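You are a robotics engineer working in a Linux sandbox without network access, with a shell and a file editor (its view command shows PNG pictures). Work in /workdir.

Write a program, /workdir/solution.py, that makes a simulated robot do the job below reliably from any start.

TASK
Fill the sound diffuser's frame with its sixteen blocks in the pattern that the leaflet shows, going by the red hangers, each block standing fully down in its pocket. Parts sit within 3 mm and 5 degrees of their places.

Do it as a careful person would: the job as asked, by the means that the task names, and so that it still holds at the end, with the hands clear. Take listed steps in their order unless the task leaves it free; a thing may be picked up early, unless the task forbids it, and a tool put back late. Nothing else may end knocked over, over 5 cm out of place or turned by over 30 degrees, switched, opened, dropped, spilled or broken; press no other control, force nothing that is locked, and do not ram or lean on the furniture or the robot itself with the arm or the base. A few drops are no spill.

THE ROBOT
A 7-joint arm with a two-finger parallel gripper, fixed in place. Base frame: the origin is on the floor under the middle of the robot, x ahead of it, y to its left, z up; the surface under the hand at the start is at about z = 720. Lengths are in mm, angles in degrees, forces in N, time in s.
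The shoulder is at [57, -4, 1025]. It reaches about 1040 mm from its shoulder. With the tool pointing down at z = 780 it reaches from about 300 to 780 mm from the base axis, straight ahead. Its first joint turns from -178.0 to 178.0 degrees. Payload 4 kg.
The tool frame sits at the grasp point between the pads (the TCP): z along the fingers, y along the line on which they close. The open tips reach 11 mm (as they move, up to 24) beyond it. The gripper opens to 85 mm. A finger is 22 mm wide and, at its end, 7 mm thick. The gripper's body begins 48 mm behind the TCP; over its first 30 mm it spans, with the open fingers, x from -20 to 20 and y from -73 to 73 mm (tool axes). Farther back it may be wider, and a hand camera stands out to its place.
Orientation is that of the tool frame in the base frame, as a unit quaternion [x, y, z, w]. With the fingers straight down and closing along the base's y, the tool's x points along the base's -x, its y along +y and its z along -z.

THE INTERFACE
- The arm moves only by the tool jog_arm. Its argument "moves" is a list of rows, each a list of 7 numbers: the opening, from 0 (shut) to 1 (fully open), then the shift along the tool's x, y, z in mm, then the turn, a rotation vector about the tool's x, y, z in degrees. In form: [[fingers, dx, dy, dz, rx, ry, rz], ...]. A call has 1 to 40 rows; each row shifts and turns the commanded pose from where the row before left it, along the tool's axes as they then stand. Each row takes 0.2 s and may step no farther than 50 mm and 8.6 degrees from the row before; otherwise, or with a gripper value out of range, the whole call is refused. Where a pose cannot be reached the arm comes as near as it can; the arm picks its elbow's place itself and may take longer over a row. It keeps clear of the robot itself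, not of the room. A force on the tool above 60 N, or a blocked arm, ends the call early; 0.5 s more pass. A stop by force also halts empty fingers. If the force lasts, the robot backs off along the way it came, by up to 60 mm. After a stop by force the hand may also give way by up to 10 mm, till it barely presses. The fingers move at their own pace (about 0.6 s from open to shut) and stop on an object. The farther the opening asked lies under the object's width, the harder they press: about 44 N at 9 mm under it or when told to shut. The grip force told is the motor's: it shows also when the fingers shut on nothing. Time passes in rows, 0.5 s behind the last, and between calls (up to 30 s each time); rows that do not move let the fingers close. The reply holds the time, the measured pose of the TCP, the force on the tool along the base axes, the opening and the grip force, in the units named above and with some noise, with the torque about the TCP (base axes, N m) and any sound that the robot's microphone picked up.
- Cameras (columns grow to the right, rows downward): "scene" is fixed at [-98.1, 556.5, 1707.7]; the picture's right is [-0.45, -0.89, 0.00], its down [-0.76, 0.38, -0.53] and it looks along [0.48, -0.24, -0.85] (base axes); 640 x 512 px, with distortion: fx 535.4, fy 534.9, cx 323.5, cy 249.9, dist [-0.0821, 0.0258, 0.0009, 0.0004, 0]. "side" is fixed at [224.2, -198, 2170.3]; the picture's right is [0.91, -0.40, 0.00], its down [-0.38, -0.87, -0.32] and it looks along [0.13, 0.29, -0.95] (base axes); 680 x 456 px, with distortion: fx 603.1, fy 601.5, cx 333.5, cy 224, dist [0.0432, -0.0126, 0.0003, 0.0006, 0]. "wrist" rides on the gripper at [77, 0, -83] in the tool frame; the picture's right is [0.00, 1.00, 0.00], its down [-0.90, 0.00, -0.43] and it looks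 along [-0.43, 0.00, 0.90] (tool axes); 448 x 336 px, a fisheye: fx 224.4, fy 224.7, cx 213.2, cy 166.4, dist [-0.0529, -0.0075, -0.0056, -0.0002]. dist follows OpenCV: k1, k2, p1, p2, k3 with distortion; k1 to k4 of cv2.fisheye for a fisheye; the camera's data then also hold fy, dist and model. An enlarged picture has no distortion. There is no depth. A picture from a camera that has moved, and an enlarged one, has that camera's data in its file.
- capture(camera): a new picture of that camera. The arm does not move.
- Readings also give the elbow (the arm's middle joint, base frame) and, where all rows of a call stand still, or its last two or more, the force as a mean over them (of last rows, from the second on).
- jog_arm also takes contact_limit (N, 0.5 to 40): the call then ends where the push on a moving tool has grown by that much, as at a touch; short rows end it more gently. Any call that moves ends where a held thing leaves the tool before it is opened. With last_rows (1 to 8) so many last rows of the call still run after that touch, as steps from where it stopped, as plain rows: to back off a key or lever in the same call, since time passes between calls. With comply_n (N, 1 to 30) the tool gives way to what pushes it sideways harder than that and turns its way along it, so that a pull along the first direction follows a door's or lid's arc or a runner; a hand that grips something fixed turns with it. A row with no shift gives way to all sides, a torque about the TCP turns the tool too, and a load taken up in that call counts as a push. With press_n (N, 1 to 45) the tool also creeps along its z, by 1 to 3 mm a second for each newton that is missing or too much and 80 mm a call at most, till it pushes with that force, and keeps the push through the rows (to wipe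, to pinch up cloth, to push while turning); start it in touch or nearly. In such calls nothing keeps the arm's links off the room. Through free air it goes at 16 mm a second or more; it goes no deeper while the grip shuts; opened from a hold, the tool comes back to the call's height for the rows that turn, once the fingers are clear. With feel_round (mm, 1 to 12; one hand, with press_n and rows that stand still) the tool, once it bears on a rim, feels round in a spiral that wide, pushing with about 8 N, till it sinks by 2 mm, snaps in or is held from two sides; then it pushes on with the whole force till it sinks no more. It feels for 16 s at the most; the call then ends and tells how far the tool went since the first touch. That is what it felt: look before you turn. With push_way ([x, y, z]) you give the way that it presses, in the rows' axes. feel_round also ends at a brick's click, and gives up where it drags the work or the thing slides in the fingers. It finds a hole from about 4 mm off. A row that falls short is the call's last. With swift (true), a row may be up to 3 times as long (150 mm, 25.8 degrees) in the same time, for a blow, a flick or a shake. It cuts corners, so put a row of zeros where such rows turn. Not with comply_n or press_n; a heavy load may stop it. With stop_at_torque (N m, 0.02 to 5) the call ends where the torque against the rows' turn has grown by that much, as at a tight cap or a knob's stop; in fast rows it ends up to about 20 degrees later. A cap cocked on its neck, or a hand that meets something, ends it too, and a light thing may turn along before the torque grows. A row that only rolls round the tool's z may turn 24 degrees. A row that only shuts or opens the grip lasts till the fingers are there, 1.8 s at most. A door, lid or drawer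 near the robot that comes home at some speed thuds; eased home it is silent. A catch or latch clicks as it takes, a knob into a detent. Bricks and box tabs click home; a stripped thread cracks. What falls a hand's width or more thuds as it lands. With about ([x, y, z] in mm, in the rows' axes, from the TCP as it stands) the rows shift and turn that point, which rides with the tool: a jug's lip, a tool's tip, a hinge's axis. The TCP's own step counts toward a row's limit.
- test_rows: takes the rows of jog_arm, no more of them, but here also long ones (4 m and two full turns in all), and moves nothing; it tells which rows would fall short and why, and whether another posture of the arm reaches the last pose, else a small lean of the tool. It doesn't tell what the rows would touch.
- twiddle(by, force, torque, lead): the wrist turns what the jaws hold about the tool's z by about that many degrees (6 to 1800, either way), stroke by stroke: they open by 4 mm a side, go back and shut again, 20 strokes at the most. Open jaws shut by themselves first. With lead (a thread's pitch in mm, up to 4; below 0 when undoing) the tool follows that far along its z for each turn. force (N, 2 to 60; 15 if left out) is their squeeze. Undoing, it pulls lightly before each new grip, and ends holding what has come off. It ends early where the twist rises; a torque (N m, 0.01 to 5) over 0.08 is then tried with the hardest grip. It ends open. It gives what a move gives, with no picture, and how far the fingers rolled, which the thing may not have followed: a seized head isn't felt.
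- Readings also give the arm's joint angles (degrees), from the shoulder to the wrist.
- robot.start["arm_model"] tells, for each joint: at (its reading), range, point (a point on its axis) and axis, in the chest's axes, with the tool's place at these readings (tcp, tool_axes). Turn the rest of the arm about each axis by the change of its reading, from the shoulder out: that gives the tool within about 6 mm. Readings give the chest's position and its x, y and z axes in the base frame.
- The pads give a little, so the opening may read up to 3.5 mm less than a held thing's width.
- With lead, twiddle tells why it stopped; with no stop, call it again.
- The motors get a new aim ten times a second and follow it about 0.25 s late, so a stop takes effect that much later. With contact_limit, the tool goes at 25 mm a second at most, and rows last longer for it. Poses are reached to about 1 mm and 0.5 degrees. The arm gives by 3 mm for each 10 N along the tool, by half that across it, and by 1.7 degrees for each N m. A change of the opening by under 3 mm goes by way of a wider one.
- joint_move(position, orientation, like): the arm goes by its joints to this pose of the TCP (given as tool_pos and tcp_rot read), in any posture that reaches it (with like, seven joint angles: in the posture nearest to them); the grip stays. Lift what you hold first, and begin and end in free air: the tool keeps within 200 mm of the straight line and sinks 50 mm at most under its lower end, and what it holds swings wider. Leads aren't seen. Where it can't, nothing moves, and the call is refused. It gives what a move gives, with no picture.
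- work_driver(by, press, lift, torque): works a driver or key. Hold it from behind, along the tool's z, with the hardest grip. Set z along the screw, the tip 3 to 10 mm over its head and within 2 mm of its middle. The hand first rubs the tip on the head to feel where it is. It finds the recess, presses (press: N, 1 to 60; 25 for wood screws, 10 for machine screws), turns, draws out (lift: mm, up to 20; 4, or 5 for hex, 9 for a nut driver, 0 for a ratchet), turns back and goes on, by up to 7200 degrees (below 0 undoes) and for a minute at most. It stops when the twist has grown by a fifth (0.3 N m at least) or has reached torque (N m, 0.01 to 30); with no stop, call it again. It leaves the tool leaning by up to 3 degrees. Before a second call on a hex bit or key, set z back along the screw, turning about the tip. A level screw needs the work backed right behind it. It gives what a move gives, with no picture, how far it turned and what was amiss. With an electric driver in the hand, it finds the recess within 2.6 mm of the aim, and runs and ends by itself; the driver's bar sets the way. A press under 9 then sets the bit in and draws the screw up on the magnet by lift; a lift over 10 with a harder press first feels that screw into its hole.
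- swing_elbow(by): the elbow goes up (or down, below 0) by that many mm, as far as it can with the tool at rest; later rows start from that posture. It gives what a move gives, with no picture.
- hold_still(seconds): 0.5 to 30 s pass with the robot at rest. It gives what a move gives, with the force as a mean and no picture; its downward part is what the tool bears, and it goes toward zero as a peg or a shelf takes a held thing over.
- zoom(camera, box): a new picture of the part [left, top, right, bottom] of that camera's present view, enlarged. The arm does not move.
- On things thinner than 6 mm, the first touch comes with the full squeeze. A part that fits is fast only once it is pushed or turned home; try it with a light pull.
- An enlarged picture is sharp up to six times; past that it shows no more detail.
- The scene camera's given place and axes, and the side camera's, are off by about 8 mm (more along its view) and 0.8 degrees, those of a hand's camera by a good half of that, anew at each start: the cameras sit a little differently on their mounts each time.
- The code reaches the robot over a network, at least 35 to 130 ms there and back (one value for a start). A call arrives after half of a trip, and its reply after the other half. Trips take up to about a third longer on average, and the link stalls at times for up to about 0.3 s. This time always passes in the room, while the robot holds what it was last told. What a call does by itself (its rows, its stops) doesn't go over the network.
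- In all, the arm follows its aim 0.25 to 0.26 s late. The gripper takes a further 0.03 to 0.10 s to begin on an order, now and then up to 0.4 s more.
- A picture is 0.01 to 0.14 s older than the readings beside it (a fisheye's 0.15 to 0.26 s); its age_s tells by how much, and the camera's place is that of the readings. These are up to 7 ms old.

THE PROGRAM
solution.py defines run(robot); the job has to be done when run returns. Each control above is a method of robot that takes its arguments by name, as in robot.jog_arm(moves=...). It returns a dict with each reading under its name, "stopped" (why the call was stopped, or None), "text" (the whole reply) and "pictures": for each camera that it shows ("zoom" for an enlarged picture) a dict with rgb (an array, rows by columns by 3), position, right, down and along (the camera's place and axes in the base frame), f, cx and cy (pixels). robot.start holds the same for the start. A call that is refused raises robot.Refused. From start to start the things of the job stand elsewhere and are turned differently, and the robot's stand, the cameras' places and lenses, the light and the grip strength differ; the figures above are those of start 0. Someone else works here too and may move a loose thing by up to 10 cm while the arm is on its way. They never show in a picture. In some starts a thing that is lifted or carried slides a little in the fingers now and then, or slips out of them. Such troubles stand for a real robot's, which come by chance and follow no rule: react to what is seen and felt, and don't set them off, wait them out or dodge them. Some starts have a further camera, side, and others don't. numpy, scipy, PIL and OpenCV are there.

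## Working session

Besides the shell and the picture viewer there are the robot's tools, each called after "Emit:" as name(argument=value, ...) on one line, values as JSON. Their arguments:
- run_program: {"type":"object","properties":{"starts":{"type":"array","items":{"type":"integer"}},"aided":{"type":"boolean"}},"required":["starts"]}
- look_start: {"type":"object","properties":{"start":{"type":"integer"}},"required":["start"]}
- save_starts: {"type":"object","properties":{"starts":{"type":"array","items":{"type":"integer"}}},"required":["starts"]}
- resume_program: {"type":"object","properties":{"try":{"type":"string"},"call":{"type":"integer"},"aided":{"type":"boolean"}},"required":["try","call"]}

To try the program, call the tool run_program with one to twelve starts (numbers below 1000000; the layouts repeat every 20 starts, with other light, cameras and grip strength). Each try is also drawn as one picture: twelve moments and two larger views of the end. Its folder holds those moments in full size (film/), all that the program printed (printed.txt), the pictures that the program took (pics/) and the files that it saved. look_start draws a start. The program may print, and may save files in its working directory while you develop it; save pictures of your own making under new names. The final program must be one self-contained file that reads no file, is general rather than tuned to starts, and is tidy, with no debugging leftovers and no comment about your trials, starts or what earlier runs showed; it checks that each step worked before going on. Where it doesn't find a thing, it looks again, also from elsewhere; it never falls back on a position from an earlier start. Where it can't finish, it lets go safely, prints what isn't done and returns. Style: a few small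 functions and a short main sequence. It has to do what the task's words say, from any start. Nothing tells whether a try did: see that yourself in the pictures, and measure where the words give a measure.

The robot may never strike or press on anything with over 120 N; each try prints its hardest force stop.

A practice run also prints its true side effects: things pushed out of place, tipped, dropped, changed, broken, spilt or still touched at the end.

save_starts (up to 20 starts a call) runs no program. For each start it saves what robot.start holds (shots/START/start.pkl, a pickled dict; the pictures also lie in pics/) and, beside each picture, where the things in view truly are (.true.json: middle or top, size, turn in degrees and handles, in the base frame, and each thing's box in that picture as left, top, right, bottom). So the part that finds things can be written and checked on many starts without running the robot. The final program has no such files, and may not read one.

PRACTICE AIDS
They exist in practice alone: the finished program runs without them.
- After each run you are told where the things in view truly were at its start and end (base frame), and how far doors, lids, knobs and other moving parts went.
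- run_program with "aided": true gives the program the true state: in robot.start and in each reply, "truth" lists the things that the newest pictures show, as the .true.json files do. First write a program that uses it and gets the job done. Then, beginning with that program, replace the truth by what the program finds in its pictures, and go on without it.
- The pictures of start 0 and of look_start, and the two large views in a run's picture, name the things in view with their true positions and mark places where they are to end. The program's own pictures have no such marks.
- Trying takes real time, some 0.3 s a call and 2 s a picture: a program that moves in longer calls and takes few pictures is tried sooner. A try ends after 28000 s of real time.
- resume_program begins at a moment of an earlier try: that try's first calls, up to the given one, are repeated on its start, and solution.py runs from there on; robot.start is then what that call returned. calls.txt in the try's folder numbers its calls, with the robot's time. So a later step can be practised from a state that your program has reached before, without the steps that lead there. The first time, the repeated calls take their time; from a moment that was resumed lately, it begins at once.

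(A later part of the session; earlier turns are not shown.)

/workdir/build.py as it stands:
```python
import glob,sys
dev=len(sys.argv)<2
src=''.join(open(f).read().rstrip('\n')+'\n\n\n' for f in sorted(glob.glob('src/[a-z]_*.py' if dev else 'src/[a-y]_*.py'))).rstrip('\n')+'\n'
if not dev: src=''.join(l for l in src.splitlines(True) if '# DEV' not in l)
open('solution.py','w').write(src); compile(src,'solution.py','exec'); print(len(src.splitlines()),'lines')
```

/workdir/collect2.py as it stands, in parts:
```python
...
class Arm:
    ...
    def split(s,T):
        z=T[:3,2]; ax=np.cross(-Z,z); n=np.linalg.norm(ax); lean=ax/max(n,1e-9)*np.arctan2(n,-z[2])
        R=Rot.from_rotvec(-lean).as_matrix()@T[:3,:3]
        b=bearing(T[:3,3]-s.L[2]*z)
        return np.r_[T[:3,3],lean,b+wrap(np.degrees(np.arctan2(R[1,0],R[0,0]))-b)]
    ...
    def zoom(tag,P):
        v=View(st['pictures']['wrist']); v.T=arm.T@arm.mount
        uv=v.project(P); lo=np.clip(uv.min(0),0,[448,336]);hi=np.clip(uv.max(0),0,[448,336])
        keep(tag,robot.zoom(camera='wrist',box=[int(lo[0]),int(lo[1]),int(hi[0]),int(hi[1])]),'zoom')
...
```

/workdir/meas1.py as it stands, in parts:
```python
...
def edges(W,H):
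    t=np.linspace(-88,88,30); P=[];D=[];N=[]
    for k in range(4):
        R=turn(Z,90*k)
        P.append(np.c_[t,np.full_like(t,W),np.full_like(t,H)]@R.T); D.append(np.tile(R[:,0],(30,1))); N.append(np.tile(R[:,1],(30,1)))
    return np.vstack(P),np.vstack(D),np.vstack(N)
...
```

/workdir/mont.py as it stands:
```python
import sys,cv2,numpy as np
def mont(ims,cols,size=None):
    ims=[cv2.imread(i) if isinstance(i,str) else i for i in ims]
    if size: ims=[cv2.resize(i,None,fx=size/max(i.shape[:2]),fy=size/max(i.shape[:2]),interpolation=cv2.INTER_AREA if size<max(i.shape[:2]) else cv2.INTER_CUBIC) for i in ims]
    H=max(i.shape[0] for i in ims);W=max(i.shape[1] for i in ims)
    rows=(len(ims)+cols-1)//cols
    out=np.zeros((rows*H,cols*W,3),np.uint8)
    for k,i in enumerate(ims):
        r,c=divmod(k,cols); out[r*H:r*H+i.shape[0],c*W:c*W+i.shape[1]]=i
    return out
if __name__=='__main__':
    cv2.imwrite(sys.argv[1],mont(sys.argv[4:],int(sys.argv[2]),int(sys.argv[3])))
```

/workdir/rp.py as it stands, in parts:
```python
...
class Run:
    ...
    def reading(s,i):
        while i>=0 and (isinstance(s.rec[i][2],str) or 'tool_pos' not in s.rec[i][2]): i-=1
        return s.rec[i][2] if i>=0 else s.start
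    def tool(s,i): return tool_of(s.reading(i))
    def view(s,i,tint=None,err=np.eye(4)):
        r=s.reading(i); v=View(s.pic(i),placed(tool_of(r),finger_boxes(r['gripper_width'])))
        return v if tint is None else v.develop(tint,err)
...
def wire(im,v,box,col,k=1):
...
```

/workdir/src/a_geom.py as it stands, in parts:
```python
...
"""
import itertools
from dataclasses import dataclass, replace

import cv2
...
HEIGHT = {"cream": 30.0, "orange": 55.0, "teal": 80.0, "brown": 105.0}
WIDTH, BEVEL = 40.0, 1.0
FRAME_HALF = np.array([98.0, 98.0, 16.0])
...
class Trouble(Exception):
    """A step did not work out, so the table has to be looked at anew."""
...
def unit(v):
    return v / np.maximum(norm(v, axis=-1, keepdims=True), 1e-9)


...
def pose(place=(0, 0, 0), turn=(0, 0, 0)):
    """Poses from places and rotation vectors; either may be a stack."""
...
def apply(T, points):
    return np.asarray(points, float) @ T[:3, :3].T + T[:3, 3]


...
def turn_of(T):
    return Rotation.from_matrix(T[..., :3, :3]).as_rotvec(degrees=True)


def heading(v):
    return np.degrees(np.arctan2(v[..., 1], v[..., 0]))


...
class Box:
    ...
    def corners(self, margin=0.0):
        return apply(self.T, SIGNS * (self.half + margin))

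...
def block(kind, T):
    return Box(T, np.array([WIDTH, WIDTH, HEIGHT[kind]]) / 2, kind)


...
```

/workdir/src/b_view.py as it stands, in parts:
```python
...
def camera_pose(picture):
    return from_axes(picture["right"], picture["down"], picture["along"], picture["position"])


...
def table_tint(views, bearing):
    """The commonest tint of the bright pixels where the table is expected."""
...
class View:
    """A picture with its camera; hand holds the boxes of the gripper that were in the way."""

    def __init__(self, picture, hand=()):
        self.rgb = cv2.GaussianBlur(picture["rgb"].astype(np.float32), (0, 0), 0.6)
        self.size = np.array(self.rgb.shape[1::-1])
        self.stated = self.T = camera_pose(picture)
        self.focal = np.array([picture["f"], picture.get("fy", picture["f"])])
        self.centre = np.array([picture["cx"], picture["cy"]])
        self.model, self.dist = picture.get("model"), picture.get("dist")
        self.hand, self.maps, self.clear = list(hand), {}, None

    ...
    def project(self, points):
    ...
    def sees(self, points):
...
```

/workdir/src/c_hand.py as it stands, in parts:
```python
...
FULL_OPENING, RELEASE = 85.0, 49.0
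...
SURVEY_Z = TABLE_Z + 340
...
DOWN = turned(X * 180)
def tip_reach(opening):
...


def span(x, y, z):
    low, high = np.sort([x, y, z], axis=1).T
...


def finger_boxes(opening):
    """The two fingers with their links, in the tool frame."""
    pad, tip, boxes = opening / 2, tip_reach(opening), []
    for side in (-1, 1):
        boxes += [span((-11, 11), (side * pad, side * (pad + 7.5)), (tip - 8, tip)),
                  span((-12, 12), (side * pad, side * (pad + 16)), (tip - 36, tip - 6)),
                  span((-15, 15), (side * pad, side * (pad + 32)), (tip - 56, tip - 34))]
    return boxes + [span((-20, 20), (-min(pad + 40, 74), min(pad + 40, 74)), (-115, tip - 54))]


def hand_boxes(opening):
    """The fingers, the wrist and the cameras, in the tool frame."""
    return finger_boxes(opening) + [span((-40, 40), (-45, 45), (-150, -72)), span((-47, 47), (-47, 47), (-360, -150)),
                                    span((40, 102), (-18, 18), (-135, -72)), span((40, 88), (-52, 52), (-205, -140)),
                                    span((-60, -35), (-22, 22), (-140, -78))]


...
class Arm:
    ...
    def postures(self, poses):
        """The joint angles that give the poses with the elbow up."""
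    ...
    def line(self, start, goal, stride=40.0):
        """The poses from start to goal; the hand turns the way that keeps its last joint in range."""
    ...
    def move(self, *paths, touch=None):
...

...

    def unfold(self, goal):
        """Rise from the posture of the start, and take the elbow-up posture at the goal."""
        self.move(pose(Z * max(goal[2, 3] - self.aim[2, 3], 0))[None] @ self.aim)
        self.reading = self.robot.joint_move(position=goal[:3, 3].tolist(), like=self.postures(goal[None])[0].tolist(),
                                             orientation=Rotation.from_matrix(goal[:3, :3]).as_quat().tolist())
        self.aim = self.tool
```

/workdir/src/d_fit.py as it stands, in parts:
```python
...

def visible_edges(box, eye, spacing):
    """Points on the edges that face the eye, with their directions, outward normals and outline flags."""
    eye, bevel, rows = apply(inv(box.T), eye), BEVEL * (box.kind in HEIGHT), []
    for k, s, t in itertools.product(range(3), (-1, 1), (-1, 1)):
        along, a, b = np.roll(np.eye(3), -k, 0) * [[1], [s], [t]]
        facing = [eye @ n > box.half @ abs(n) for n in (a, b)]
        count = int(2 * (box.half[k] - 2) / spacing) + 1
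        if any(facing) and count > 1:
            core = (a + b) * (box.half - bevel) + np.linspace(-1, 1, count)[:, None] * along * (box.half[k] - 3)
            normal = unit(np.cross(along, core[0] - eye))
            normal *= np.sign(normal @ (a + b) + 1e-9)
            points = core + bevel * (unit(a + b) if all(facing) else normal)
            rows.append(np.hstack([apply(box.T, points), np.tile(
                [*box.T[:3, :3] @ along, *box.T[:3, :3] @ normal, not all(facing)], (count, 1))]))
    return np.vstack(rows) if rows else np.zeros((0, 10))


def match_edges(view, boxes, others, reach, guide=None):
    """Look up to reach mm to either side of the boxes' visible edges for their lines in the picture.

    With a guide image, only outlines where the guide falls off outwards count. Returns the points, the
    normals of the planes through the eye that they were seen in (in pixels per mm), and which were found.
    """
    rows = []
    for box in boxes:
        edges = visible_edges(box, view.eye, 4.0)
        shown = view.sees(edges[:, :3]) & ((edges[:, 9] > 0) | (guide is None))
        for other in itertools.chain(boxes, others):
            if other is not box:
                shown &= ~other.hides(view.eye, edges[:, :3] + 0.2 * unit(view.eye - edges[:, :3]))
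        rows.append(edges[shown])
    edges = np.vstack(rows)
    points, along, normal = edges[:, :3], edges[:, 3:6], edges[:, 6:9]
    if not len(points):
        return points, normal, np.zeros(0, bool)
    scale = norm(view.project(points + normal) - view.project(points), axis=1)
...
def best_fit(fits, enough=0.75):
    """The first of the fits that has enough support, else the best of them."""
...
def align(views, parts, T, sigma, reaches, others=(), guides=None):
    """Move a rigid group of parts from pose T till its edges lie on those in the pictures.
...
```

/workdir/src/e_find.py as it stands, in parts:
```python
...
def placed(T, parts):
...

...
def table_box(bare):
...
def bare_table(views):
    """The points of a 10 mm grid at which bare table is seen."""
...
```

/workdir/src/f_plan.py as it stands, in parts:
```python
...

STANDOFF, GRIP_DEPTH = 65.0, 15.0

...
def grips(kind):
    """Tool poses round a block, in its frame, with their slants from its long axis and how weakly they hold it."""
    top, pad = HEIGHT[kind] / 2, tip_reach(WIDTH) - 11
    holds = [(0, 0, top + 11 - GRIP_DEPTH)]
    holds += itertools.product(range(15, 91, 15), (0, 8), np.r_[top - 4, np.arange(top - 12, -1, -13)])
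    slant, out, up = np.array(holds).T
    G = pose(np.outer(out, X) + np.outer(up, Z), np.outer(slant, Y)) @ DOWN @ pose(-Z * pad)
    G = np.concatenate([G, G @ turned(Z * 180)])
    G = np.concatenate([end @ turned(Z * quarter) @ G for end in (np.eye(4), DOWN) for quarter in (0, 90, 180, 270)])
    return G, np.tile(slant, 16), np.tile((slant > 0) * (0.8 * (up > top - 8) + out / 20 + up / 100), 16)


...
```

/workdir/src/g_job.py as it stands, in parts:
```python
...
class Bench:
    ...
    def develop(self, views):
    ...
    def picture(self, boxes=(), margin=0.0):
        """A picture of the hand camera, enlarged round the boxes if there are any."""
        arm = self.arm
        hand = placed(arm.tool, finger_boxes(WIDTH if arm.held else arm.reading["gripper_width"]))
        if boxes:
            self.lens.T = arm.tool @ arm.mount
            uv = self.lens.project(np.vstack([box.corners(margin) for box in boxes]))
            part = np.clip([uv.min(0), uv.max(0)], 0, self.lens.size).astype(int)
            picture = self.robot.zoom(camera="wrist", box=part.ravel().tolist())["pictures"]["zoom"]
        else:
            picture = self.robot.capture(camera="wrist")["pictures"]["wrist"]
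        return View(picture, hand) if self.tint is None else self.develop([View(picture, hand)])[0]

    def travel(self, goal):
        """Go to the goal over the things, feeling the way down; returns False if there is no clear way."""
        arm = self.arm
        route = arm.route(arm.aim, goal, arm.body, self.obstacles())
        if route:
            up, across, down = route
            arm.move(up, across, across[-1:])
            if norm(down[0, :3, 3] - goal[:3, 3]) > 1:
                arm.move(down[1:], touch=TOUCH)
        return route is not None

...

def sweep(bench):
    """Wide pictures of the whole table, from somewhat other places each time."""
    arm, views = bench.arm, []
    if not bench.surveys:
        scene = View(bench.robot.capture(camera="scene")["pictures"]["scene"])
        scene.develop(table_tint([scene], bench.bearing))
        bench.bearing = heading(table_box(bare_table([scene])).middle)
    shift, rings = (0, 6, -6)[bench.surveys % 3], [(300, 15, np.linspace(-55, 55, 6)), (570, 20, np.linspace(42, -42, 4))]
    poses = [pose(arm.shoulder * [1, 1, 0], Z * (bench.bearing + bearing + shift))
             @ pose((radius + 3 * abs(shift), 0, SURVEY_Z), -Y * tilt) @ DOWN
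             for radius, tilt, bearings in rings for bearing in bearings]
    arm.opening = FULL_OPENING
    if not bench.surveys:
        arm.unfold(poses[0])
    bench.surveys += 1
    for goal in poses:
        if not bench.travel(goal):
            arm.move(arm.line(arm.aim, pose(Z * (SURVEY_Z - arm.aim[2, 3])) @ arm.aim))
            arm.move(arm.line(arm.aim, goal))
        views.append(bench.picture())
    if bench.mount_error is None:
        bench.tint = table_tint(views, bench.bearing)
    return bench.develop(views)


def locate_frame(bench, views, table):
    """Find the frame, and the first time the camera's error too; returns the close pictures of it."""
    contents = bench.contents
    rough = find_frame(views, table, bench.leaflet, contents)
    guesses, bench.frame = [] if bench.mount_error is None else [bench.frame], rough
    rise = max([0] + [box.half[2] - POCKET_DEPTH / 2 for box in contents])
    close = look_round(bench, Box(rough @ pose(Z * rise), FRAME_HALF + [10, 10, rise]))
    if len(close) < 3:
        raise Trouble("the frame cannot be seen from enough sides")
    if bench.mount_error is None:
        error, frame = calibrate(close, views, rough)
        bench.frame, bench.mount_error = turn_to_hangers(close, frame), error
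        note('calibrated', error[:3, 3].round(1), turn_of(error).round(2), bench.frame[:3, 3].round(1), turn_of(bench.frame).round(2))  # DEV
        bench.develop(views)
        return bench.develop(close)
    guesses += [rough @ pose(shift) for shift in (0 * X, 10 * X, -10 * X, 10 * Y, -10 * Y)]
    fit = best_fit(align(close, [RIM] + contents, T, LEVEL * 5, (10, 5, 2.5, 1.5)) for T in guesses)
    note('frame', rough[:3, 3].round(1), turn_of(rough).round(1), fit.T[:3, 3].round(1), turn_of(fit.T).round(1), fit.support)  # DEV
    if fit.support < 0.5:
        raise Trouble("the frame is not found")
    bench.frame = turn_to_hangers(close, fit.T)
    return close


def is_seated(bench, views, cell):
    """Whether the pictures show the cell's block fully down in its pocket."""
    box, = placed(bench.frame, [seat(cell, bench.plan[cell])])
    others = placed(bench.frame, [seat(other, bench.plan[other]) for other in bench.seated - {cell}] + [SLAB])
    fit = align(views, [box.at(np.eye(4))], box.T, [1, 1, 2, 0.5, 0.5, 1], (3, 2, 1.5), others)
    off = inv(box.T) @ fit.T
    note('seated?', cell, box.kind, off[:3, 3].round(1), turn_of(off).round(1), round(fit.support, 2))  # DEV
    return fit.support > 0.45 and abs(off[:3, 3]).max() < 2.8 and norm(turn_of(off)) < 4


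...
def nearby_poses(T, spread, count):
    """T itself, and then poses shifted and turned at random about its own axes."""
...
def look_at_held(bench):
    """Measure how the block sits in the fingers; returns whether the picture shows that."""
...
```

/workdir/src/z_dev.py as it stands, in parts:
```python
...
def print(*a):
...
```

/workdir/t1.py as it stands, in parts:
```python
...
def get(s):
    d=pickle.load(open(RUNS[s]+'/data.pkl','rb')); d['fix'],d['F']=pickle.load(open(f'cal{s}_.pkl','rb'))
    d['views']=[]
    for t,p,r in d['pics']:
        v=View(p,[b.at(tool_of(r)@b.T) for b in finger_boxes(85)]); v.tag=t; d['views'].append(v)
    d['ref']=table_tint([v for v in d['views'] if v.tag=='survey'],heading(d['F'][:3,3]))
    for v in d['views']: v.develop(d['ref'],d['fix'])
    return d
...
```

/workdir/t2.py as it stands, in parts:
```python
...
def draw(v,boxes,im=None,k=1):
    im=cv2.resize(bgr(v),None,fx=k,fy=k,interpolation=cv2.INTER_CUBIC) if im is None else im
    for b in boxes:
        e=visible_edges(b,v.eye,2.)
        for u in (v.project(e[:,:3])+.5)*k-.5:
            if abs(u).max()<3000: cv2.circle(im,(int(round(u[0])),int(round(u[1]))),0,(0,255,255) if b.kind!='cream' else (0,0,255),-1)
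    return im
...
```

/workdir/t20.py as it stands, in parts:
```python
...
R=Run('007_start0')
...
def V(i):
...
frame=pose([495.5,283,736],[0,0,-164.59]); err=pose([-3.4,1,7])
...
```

View /workdir/pics/m.png

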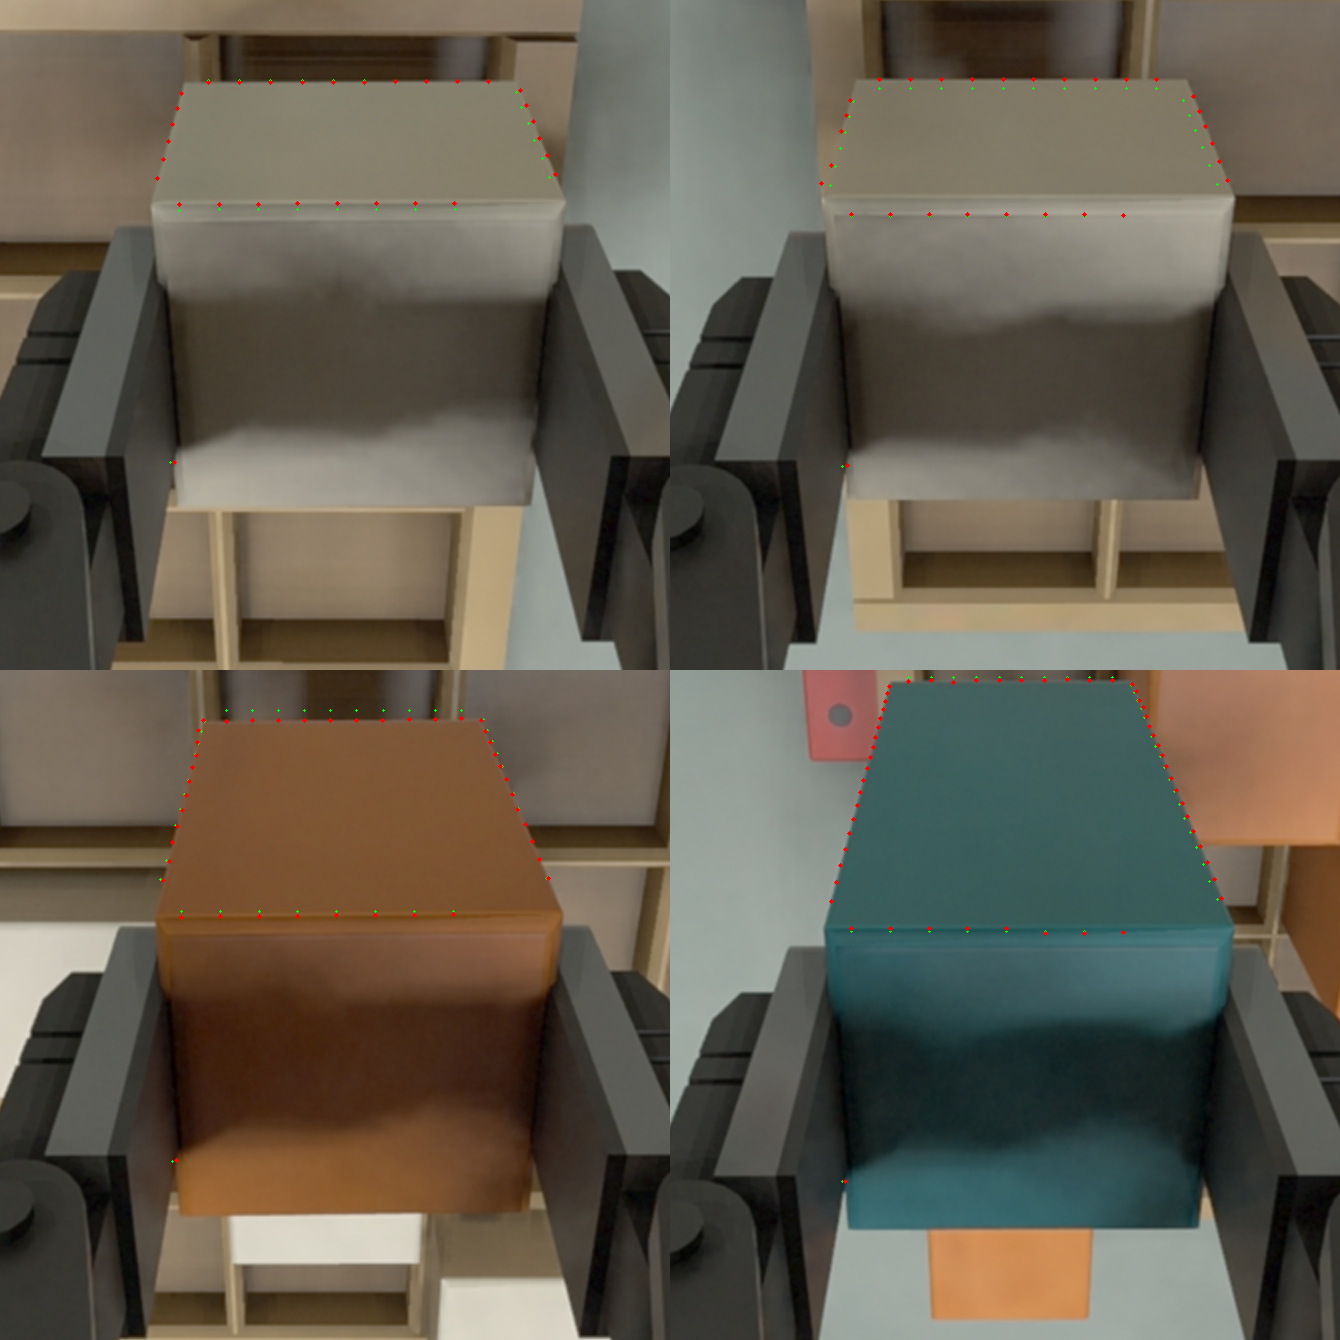

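```bash
cd /workdir && cp -r src src_v1 && python - <<'E'
import re
def sub(f,a,b):
    s=open(f).read(); assert s.count(a)==1,(f,a,s.count(a)); open(f,'w').write(s.replace(a,b))
sub('src/a_geom.py','WIDTH, BEVEL = 40.0, 1.0','WIDTH, CHAMFER = 40.0, 1.4')
s=open('src/d_fit.py').read()
a=s.index('def visible_edges'); b=s.index('def match_edges')
s=s[:a]+'''def visible_edges(box, view, outline_only):
    """Points on the edges that face the camera, with their directions and outward normals.

    A block's ends are chamfered; from close by, a chamfer between two faces shows no single line and is left out.
    """
    eye, rows = apply(inv(box.T), view.eye), [np.zeros((0, 9))]
    for k, s, t in itertools.product(range(3), (-1, 1), (-1, 1)):
        along, *sides = np.roll(np.eye(3), -k, 0) * [[1], [s], [t]]
        chamfer, corner = CHAMFER * (box.kind in HEIGHT and k < 2), sum(sides) * box.half
        facing, count = sum((eye - corner) @ side > 0 for side in sides), int(box.half[k] / 2 - 1) + 1
        blurred = chamfer * view.focal[0] > 3.5 * norm(eye - corner)
        if count > 1 and (facing == 1 or facing == 2 and not (outline_only or blurred)):
            normal = unit(np.cross(along, corner - eye))
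            normal *= np.sign(normal @ sum(sides) + 1e-9)
            lines = corner - chamfer * np.array(sides)
            middle = lines.mean(0) if facing == 2 else lines[np.argmax(lines @ normal)]
            points = middle + np.outer(np.linspace(-1, 1, count), along) * (box.half[k] - 3)
            ways = np.array([along, normal]) @ box.T[:3, :3].T
            rows.append(np.hstack([apply(box.T, points), np.tile(ways.ravel(), (count, 1))]))
    return np.vstack(rows)


'''+s[b:]
s=s.replace('''        edges = visible_edges(box, view.eye, 4.0)
        shown = view.sees(edges[:, :3]) & ((edges[:, 9] > 0) | (guide is None))
''','''        edges = visible_edges(box, view, guide is not None)
        shown = view.sees(edges[:, :3])
''')
open('src/d_fit.py','w').write(s)
sub('src/c_hand.py','''    return boxes + [span((-20, 20), (-min(pad + 40, 74), min(pad + 40, 74)), (-115, tip - 54))]
''','''    return boxes + [span((-20, 20), (-min(pad + 40, 74), min(pad + 40, 74)), (-115, tip - 54))]
''')
E
cat > t22.py <<'E'
from t20 import *
import t20,rp
err=pose([-3.6,1.3,7.2],[0,.05,.07])
v=V(151); v.T=v.stated@err
v2=V(150); v2.T=v2.stated@err
ims=[]
for v in (v,v2):
    v.develop(tint,err)
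    im=np.clip((v.rgb[...,::-1]/255)**.5*255,0,255).astype(np.uint8)
    k=900/im.shape[1]
    im=cv2.resize(im,None,fx=k,fy=k,interpolation=cv2.INTER_CUBIC)
    for j,b in enumerate(v.hand): wire(im,v,b,[(0,255,0),(0,255,255),(255,0,255),(0,0,255)][3 if j==6 else j%3],k)
    ims.append(im)
cv2.imwrite('pics/m.png',mont(ims,2))
E
python t22.py
```

```text
(no output)
```

View /workdir/pics/m.png

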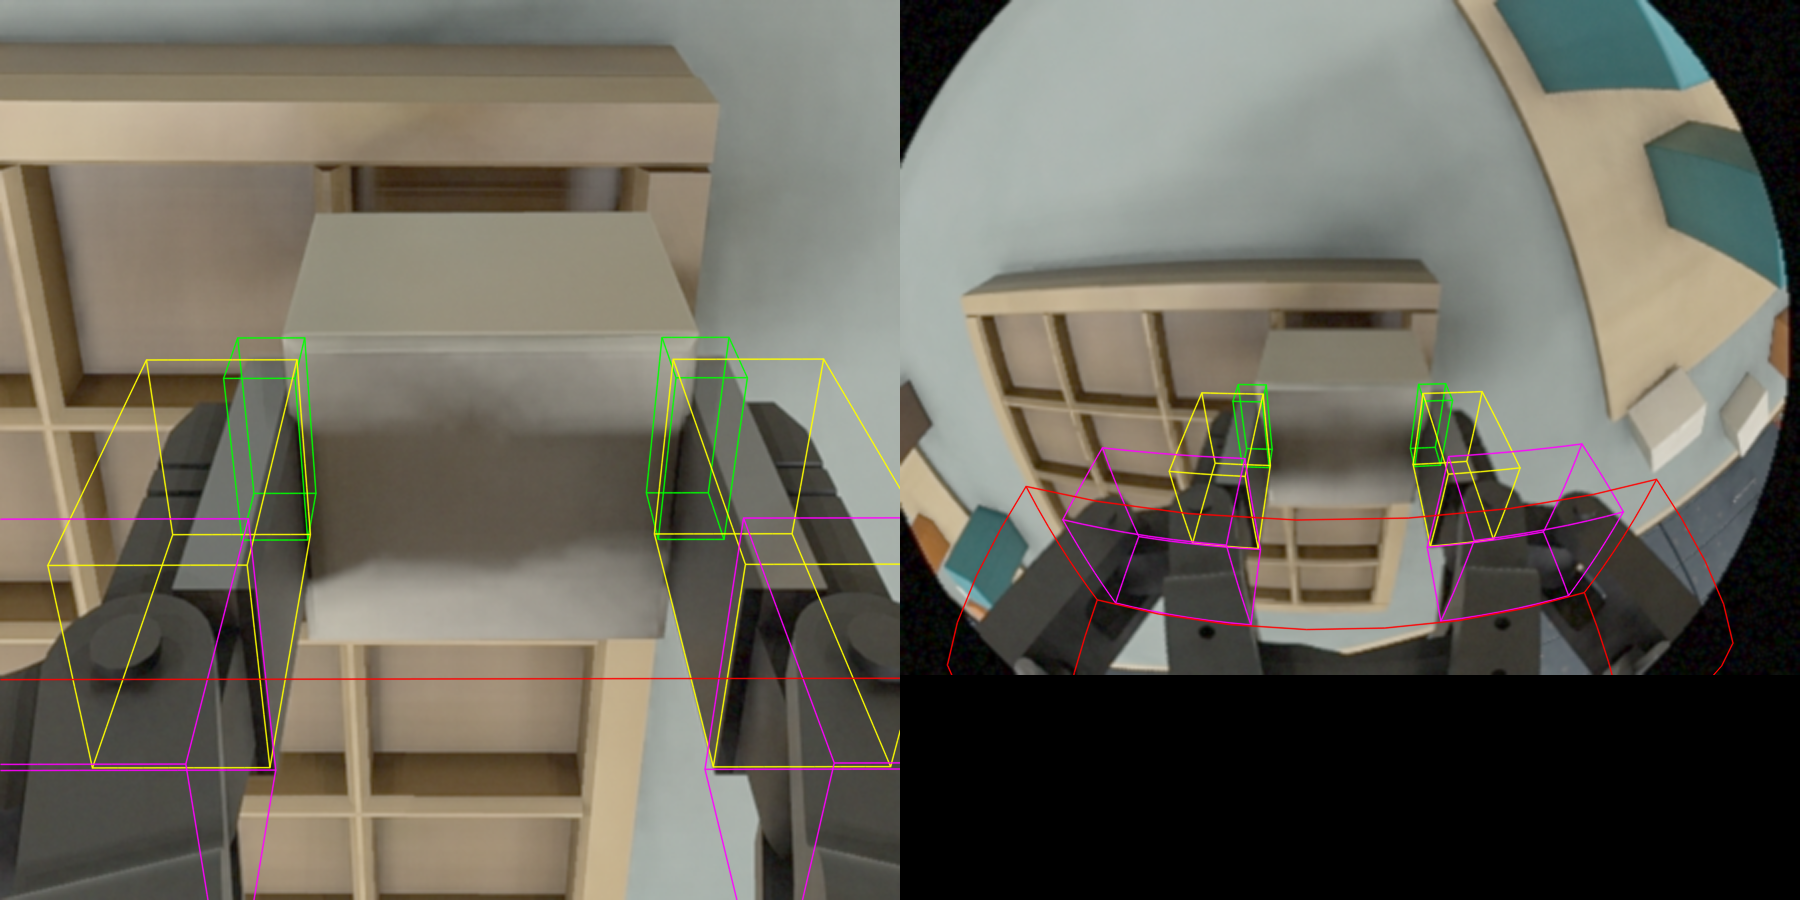

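```bash
cd /workdir && cat > ed.py <<'E'
def sub(f,a,b):
    f='src/'+f; s=open(f).read(); assert s.count(a)==1,(f,a,s.count(a)); open(f,'w').write(s.replace(a,b))
def between(f,a,b,new):
    f='src/'+f; s=open(f).read(); i=s.index(a); j=s.index(b,i) if b else len(s); open(f,'w').write(s[:i]+new+s[j:])
E
python - <<'E'
from ed import *
between('c_hand.py','def finger_boxes','def hand_boxes','''def finger_boxes(opening):
    """The two fingers, then their links and the palm, in the tool frame."""
    pad, tip = opening / 2, tip_reach(opening)
    layers = [(11, pad, pad + 7.5, tip - 8, tip), (12, pad, pad + 16, tip - 36, tip - 6),
              (15, pad, pad + 32, tip - 56, tip - 34), (20, 16, min(pad + 40, 74), -115, tip - 54)]
    return [span((-x, x), (side * inner, side * outer), z) for x, inner, outer, *z in layers
            for side in (-1, 1)] + [span((-20, 20), (-16, 16), (-115, -48))]


''')
E
cat > t21.py <<'E'
from t20 import *
import rp
err=pose([-3.6,1.3,7.2],[0,.05,.07])
L=[(int(l.split()[0])-1) for l in R.log if ' held ' in l and int(l.split()[0])>150]
grip=[l for l in R.log if ' grip ' in l]
views={i:V(i).develop(tint,err) for i in L}
pads = pose(Z * (tip_reach(WIDTH) - 11))
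for c in (1.0,1.4,1.8):
  rp.CHAMFER=c; out=[]
  for i in L:
    v=views[i]; T=R.tool(i)
    tr=min(R.rec[i][2]['truth'],key=lambda t:norm(np.array(t['centre'])-T[:3,3]))
    kind=dict(low='cream',short='orange',medium='teal',tall='brown')[tr['name'].split()[0]]
    G,_,_=grips(kind); held=block(kind,inv(G[0]))
    tp=apply(inv(T),tr['centre'])-held.middle
    if norm(tp)>4: continue
    fit=align([v], placed(inv(pads), [held]), T@pads, [3, 0.5, 3, 0.3, 4, 0.3], (4, 2.5, 1.5))
    m=inv(T)@fit.T@inv(pads); b=m@held.T
    e=b[:3,3]-held.middle-tp; out.append(np.r_[e,turn_of(m)])
    if c==1.4: print(i,kind,m[:3,3].round(1),turn_of(m).round(1),round(fit.support,2),'truth',tp.round(1),'err',e.round(1),tr['tilt'])
  print(c,np.mean(out,0).round(2),np.std(out,0).round(2))
E
python t21.py
```

```text
Traceback (most recent call last):
  File "/workdir/t21.py", line 6, in <module>
    views={i:V(i).develop(tint,err) for i in L}
             ~^^^
  File "/workdir/t20.py", line 6, in V
    v=R.view(i); v.stated=R.tool(i)@mount; return v.develop(tint)
  File "/workdir/rp.py", line 21, in view
    r=s.reading(i); v=View(s.pic(i),placed(tool_of(r),finger_boxes(r['gripper_width'])))
                           ~~~~~^^^
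  File "/workdir/rp.py", line 15, in pic
    p=dict(list(s.rec[i][2]['pictures'].values())[0]); p['rgb']=cv2.imdecode(p['rgb'],1); return p
           ~~~~~~~~~~~~~~~~~~~~~~~~~~~~~~~~~~~~~~^^^
IndexError: list index out of range
```

```bash
cd /workdir && sed -i "s/if ' held ' in l and/if l.split()[2:3]==['held'] and/" t21.py && python t21.py
```

```text
1.0 [-0.14  0.33 -0.37  0.3  -0.12 -0.02] [0.25 0.32 0.33 0.49 0.8  0.14]
151 cream [ 0.2  0.3 -1.5] [ 0.3  0.9 -0.1] 1.0 truth [ 0.2  0.3 -0.4] err [ 0.4 -0.1 -1.1] 0
169 cream [ 2.   0.  -0.5] [-0.6 -0.7 -0.3] 0.97 truth [ 1.4 -0.2  0.8] err [ 0.3  0.5 -1.4] 1
187 cream [-1.3  0.2 -0.9] [-0.1  0.5  0.3] 1.0 truth [-1.5  0.3 -0.2] err [ 0.5 -0.1 -0.7] 1
210 cream [-0.7  0.2 -0.8] [ 0.   0.6 -0. ] 1.0 truth [-0.7  0.1  0.3] err [ 0.2  0.2 -1.1] 0
257 orange [-1.2  0.4 -0.8] [0.8 0.2 0.2] 1.0 truth [-0.7 -0.6  0. ] err [-0.3  0.6 -0.8] 1
301 orange [-1.1  0.3 -0.2] [-0.  -0.1 -0.1] 1.0 truth [-1.2  0.1  0. ] err [ 0.   0.1 -0.2] 0
322 orange [-0.7  0.3 -0.5] [ 0.3  0.1 -0. ] 1.0 truth [-0.4 -0.7  0.1] err [-0.3  0.8 -0.6] 0
345 teal [-0.3  0.3 -0.7] [ 0.1  0.1 -0.1] 1.0 truth [0.1 0.1 0.3] err [-0.3  0.1 -1. ] 0
365 teal [-2.2  0.6  1.2] [ 1.2  1.  -0. ] 1.0 truth [-1.2 -0.7  2.2] err [-0.2  0.3 -1.1] 1
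387 teal [-1.6  0.3 -0.3] [ 0. -0. -0.] 1.0 truth [-2.  -0.7  0.8] err [ 0.4  1.  -1.1] 0
424 teal [-1.2  0.3 -0.5] [0.2 0.2 0.3] 1.0 truth [-0.4  0.3  0.6] err [-0.6 -0.2 -1.1] 180
443 brown [-0.7  0.5 -0.3] [ 0.9 -0.2 -0.1] 1.0 truth [-1.1 -0.5  0.5] err [ 0.2  0.  -0.8] 1
482 brown [-2.6  0.6  0.1] [1.  0.7 0.1] 1.0 truth [-1.4 -0.9  0.1] err [-0.5  0.5 -0.1] 1
546 brown [0.9 0.2 1.7] [0.1 0.  0.1] 1.0 truth [ 1.  -0.4  2.4] err [-0.   0.5 -0.6] 180
647 brown [-0.2  0.5 -1. ] [ 0.7  0.  -0. ] 1.0 truth [-0.  -0.7 -0.8] err [-0.2  0.4 -0.3] 179
1.4 [-0.02  0.32 -0.79  0.33  0.22  0.02] [0.33 0.33 0.37 0.49 0.42 0.15]
1.8 [ 0.12  0.3  -1.2   0.36  0.43  0.06] [0.45 0.33 0.46 0.51 0.52 0.16]
```

```bash
cd /workdir && python - <<'E'
from ed import *
sub('a_geom.py','40.0, 1.4','40.0, 1.2')
sub('b_view.py','''    """A picture with its camera; hand holds the boxes of the gripper that were in the way."""

    def __init__(self, picture, hand=()):''','''    """A picture with its camera; hand holds the boxes of the gripper that were in the way."""

    def __init__(self, picture, camera=None, hand=()):''')
sub('b_view.py','self.stated = self.T = camera_pose(picture)','self.stated = self.T = camera_pose(picture) if camera is None else camera')
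between('g_job.py','        arm = self.arm\n        hand = placed(arm.tool, finger_boxes(WIDTH','    def travel','''        arm = self.arm
        self.lens.T = arm.tool @ arm.mount
        if boxes:
            uv = self.lens.project(np.vstack([box.corners(margin) for box in boxes]))
            part = np.clip([uv.min(0), uv.max(0)], 0, self.lens.size).astype(int)
            picture = self.robot.zoom(camera="wrist", box=part.ravel().tolist())["pictures"]["zoom"]
        else:
            picture = self.robot.capture(camera="wrist")["pictures"]["wrist"]
        view = View(picture, self.lens.T, placed(arm.tool, finger_boxes(arm.reading["gripper_width"])))
        return view if self.tint is None else self.develop([view])[0]

''')
between('c_hand.py','    def unfold',None,'''    def unfold(self, goals):
        """Rise from the posture of the start, and take the elbow-up posture at one of the goals."""
        self.move(pose(Z * max(goals[0][2, 3] - self.aim[2, 3], 0))[None] @ self.aim)
        for goal in goals:
            with suppress(self.robot.Refused):
                self.reading = self.robot.joint_move(
                    position=goal[:3, 3].tolist(), orientation=Rotation.from_matrix(goal[:3, :3]).as_quat().tolist(),
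                    like=self.postures(goal[None])[0].tolist())
                self.aim = self.tool
                return
        raise Trouble("the arm finds no way out of its first posture")
''')
sub('a_geom.py','import itertools\n','import itertools\nfrom contextlib import suppress\n')
between('g_job.py','def sweep','def locate_frame','''def sweep(bench):
    """Wide pictures of the whole table, from somewhat other places each time."""
    arm, views, shift = bench.arm, [], (0, 6, -6)[bench.surveys % 3]

    def station(radius, tilt, bearing):
        return (pose(arm.shoulder * [1, 1, 0], Z * (bench.bearing + bearing + shift))
                @ pose((radius + 3 * abs(shift), 0, SURVEY_Z), -Y * tilt) @ DOWN)

    arm.opening = FULL_OPENING
    if not bench.surveys:
        scene = View(bench.robot.capture(camera="scene")["pictures"]["scene"])
        scene.develop(table_tint([scene], bench.bearing))
        bench.bearing = heading(table_box(bare_table([scene])).middle)
        arm.unfold([station(radius, 20, bearing) for radius in (420, 500) for bearing in (-40, -10, 20, 50)])
    bench.surveys += 1
    for goal in ([station(300, 15, bearing) for bearing in np.linspace(-55, 55, 6)]
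                 + [station(570, 20, bearing) for bearing in np.linspace(42, -42, 4)]):
        if not bench.travel(goal):
            arm.move(arm.line(arm.aim, pose(Z * (SURVEY_Z - arm.aim[2, 3])) @ arm.aim))
            arm.move(arm.line(arm.aim, goal))
        views.append(bench.picture())
    if bench.mount_error is None:
        bench.tint = table_tint(views, bench.bearing)
    return bench.develop(views)


''')
sub('g_job.py','''def is_seated(bench, views, cell):
    """Whether the pictures show the cell's block fully down in its pocket."""''','''def is_seated(bench, views, cell):
    """Whether the pictures show the cell's block fully down in its pocket; a single one tells less exactly."""''')
sub('g_job.py','''    return fit.support > 0.45 and abs(off[:3, 3]).max() < 2.8 and norm(turn_of(off)) < 4
''','''    slack = 1 if len(views) > 1 else 2
    return fit.support > 0.45 and abs(off[:3, 3]).max() < 2.6 * slack and norm(turn_of(off)) < 4 * slack
''')
between('g_job.py','    pads = pose(Z * (tip_reach(WIDTH) - 11))\n    fit = best_fit','    moved =','''    pads = pose(Z * (tip_reach(WIDTH) - 11))
    downhill = unit(arm.tool[2, :3] * [-1, 0, -1])
    guesses = [arm.tool @ pads @ pose(downhill * slide) for slide in (0, 5, 10, 15)]
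    guesses += nearby_poses(guesses[1], [4, 0, 5, 0, 12, 0], 40)
    fit = best_fit((align([view], placed(inv(pads), [arm.held]), T, [3, 0.5, 3, 0.3, 4, 0.3], (4, 2.5, 1.5))
                    for T in guesses), 0.93)
''')
sub('f_plan.py','STANDOFF, GRIP_DEPTH = 65.0, 15.0','STANDOFF, GRIP_DEPTH = 65.0, 21.0')
sub('f_plan.py','top + 11 - GRIP_DEPTH','top + 11 - min(GRIP_DEPTH, top)')
E
sed -i 's/v=View(s.pic(i),placed(tool_of(r),finger_boxes(r\[.gripper_width.\])))/v=View(s.pic(i),tool_of(r)@s.mount,placed(tool_of(r),finger_boxes(r["gripper_width"])))/; s/^        s.log=/        s.mount=inv(tool_of(s.start))@camera_pose(s.start["pictures"]["wrist"]); s.log=/' rp.py
sed -i 's/v=View(p,\[b.at/v=View(p,None,[b.at/' t1.py
cat > t23.py <<'E'
from t20 import *
import rp,types
err=pose([-3.6,1.3,7.2],[0,.05,.07])
L=[(int(l.split()[0])-1) for l in R.log if l.split()[2:3]==['held'] and int(l.split()[0])<150]
for i in L:
    T=R.tool(i); v=V(i).develop(tint,err)
    tr=min(R.rec[i][2]['truth'],key=lambda t:norm(np.array(t['centre'])-T[:3,3]))
    G,_,_=grips('cream'); held=block('cream',inv(G[0]))
    arm=types.SimpleNamespace(tool=T,held=held); bench=types.SimpleNamespace(arm=arm,picture=lambda *a:v)
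    look_at_held(bench); print('   ',i,arm.held.middle.round(1),apply(inv(T),tr['centre']).round(1),tr['tilt'])
E
python t23.py; cat t2.py | tail -30
```

```text
held [-0.4  0.3 10.2] [-0.  -0.3  0.2] 1.0
    46 [-0.5  0.3 32.7] [-0.6  0.2 33. ] 1
held [ 0.3  0.2 10. ] [-0.2 -2.9  0.2] 1.0
    57 [-0.9  0.3 32.4] [-1.5  0.4 33.6] 17
held [ 0.   0.3 10. ] [-0.1 -2.5  0.1] 1.0
    70 [-1.   0.3 32.5] [-0.9  0.1 33. ] 15
held [0.2 0.3 9.7] [-0.1 -3.7  0.2] 1.0
    83 [-1.2  0.3 32.2] [-1.3  0.3 33. ] 19
held [0.  0.2 9.5] [ 0.1 -3.1  0.6] 1.0
    90 [-1.2  0.2 32. ] [-0.6  0.4 33.1] 20
held [-0.   0.2  9.9] [-0.2 -3.3  0.1] 1.0
    93 [-1.3  0.3 32.3] [-1.4  0.3 33.3] 23
held [-0.1  0.2  9.8] [-0.1 -3.2  0.2] 1.0
    95 [-1.3  0.2 32.3] [-1.3  0.1 32.9] 23
held [0.  0.2 9.8] [-0.1 -3.3  0.1] 1.0
    97 [-1.3  0.3 32.2] [-1.4  0.1 32.8] 23
held [0.  0.2 9.9] [-0.1 -3.5  0.3] 1.0
    99 [-1.3  0.2 32.3] [-1.3  0.  32.8] 23
held [-0.1  0.2  9.7] [-0.1 -3.   0.1] 1.0
    101 [-1.2  0.2 32.1] [-1.3  0.  32.8] 23
held [-0.   0.2  9.8] [-0.1 -3.2  0.3] 1.0
    103 [-1.3  0.2 32.2] [-1.4  0.1 32.8] 23
held [-0.   0.2  9.8] [-0.1 -3.2  0.1] 1.0
    105 [-1.3  0.2 32.2] [-1.4  0.1 32.8] 23
held [0.  0.2 9.9] [-0.1 -3.4  0.1] 1.0
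    107 [-1.3  0.2 32.4] [-1.3  0.  32.8] 23
def compare(blocks,truth):
    out=[]
    for t in truth:
        k=NAME.get(t['name'].split()[0])
        if k:
            c=[b for b in blocks if b.kind==k]
            b=min(c,key=lambda b:norm(b.middle-t['centre'])); tilt=np.degrees(np.arccos(min(1,abs(b.T[2,2]))))
            dy=(np.degrees(np.arctan2(b.T[1,0],b.T[0,0]))-t['yaw']+45)%90-45 if t['tilt']<45 else 0
            out.append('%s%.1f/%d/%d'%(k[0],norm(b.middle-t['centre']),round(tilt-t['tilt']),round(dy)))
    return ' '.join(out)
if __name__=='__main__':
  ims=[]; t1.note=print if len(sys.argv)>1 else lambda *a:0
  for s in ([int(a) for a in sys.argv[1:]] or RUNS):
    d=get(s); t0=time.time()
    sv=[v.develop(d['ref']) for v in d['views'] if v.tag=='survey']
    table=table_box(bare_table(sv)); leaf=find_leaflet(sv,table); t1_=time.time(); fr=find_frame(sv,table,leaf,[]); t2=time.time()
    print(s,'frame coarse err',(fr[:3,3]-d['F'][:3,3]).round(1),end=' ')
    fv=[v.develop(d['ref']) for v in d['views'] if v.tag=='frame']
    err,fr=calibrate(fv,sv,fr); fr=turn_to_hangers(fv,fr); t3=time.time()
    print('fine',(fr[:3,3]-d['F'][:3,3]).round(1),turn_of(inv(d['F'])@fr).round(2),'mount',(inv(d['fix'])@err)[:3,3].round(1),turn_of(inv(d['fix'])@err).round(2))
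    err=d['fix'] if s!=14 else err
    for v in d['views']: v.develop(d['ref'],err)
    leaf=find_leaflet(sv,table)
    c=apply(leaf@SHEET.T,PLAN_MIDDLE); v=min([v for v in sv if v.sees(c[None])[0]],key=lambda v:norm(v.eye-c))
    try: pl=read_plan(v,leaf); print(' '.join(''.join(pl[c,r][0] for c in range(4)) for r in (3,2,1,0)),leaf[:3,3].round(),turn_of(leaf).round(1))
    except Trouble as e: print(e)
    bl=find_blocks(sv,table,leaf,fr,[])[0]; print(len(bl),compare(bl,d['truth']),np.diff([t0,t1_,t2,t3,time.time()]).round(1))
    pickle.dump((err,fr,leaf,table,bl),open(f'world{s}.pkl','wb'))
    ims+=[draw(sv[k],bl+placed(leaf,[SHEET])+[Box(fr,FRAME_HALF),table],k=2) for k in (5,)]
  cv2.imwrite('pics/m.png',mont(ims[-4:],2))
```

```bash
cd /workdir && sed -i 's/e=visible_edges(b,v.eye,2.)/e=visible_edges(b,v,False)/' t2.py && timeout 570 python t2.py 2>&1 | tail -30; python build.py
```

```text
14 frame coarse err [-10.3  -0.4  16.5] fine [ 0.   0.1 16.5] [0.   0.   0.46] mount [-1.6 -1.7 -0.9] [-0.37  0.39 -0.35]
ctob botc obct tcbo [605. 502. 720.] [  0.    0.  -59.3]
16 c0.6/0/0 t0.9/0/0 o1.4/0/0 b0.6/0/0 b0.8/0/0 o1.2/0/0 t1.8/0/1 c0.9/0/0 o1.4/0/1 b0.9/0/1 c0.1/0/0 t1.8/0/0 t1.2/0/1 c1.2/0/0 b0.7/0/0 [ 2.5  2.2  0.6 15.4]
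1 frame coarse err [-3.3 -1.6 16.2] fine [ 0.  -0.  16.2] [-0.   -0.   -0.01] mount [-0.2 -0.1 -0.2] [-0.04  0.04  0.02]
ctob botc obct tcbo [736.  26. 720.] [  -0.    -0.  -102.7]
14 c1.8/0/1 t1.7/0/-1 o2.4/0/0 b2.3/0/0 b2.1/0/0 o2.2/0/0 t2.2/0/-1 c1.9/0/0 o112.8/0/23 b1.3/0/0 c334.9/-18/0 t1.0/0/0 t0.4/0/0 c1.2/0/0 b0.6/0/-1 [ 2.6  2.2  0.7 11.3]
2 frame coarse err [ 7.3  1.9 15.6] fine [-0.1 -0.  15.6] [ 0.   -0.   -0.94] mount [0.9 2.2 0.6] [ 0.45 -0.42  0.88]
ctob botc obct tcbo [499. 588. 720.] [  0.    0.  -45.7]
16 c1.6/0/1 t0.7/0/1 o1.6/0/1 b0.9/0/0 b0.8/0/0 o1.2/0/1 t0.8/0/0 c1.6/-3/1 o0.9/0/0 b1.1/0/-1 c0.9/0/0 t1.1/0/1 t0.9/0/0 c0.3/0/0 b1.2/0/1 [ 2.   1.9  0.6 12.4]
5 frame coarse err [ 2.4 -2.1 16.6] fine [ 0.  -0.  16.6] [ 0.   -0.   -0.04] mount [-0.3  0.1 -0.5] [-0.05  0.04  0.06]
ctob botc obct tcbo [ 773. -100.  720.] [  0.    0.  -71.5]
16 c3.3/5/2 t2.1/0/1 o2.6/0/0 b3.0/0/1 b2.8/0/0 o2.7/0/0 t2.6/0/0 c3.2/-2/3 o1.4/0/1 b1.5/0/0 c2.6/-1/1 t1.7/0/0 t1.4/0/0 c2.0/0/1 b1.6/0/0 [2.1 1.9 0.5 9.2]
13 frame coarse err [-8.4  9.4 16.5] fine [ 0.  -0.  16.5] [ 0.   -0.    0.01] mount [ 0.   0.5 -0.4] [ 0.03  0.01 -0.01]
ctob botc obct tcbo [727. 111. 720.] [ -0.   -0.  -93.6]
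16 c1.9/0/1 t1.2/0/0 o1.9/0/-1 b2.0/0/0 b1.8/0/0 o1.7/0/0 t1.5/0/0 c14.2/23/-2 o1.2/-2/-1 b2.6/0/0 c1.5/0/0 t1.2/0/0 t1.2/0/0 c1.3/0/2 b1.1/0/0 [ 2.1  1.8  0.5 10.3]
15 frame coarse err [ 9.9 10.9 16.6] fine [-0.   0.1 16.6] [ 0.    0.   -0.02] mount [-0.   0.1 -0.5] [-0.06  0.01  0.02]
ctob botc obct tcbo [565. 584. 720.] [  0.    0.  -43.2]
16 c0.4/0/0 t0.3/0/0 o0.8/-2/0 b0.5/0/2 b0.6/0/1 o0.8/0/0 t1.4/-1/0 c0.8/-2/1 o1.3/0/1 b0.5/0/0 c0.2/0/0 t0.7/0/1 t0.6/0/0 c0.8/0/1 b1.3/0/0 [2.1 2.  0.6 9.6]
19 frame coarse err [-8.5  7.  16.4] fine [-0.  -0.  16.4] [ 0.  0. -0.] mount [-0.2  0.1 -0.3] [-0.02  0.03  0.01]
ctob botc obct tcbo [691. -85. 720.] [  0.   0. -84.]
15 c1.5/0/1 t1.9/0/0 o1.7/-2/0 b2.4/0/0 b1.7/0/0 o2.1/0/0 t2.0/0/0 c1.7/-3/0 o1.2/0/1 b1.1/0/0 c1.0/0/0 t1.0/0/-1 t0.6/0/-1 c225.0/0/-32 b0.6/0/0 [ 3.1  2.2  0.5 11.6]
1431 lines
```

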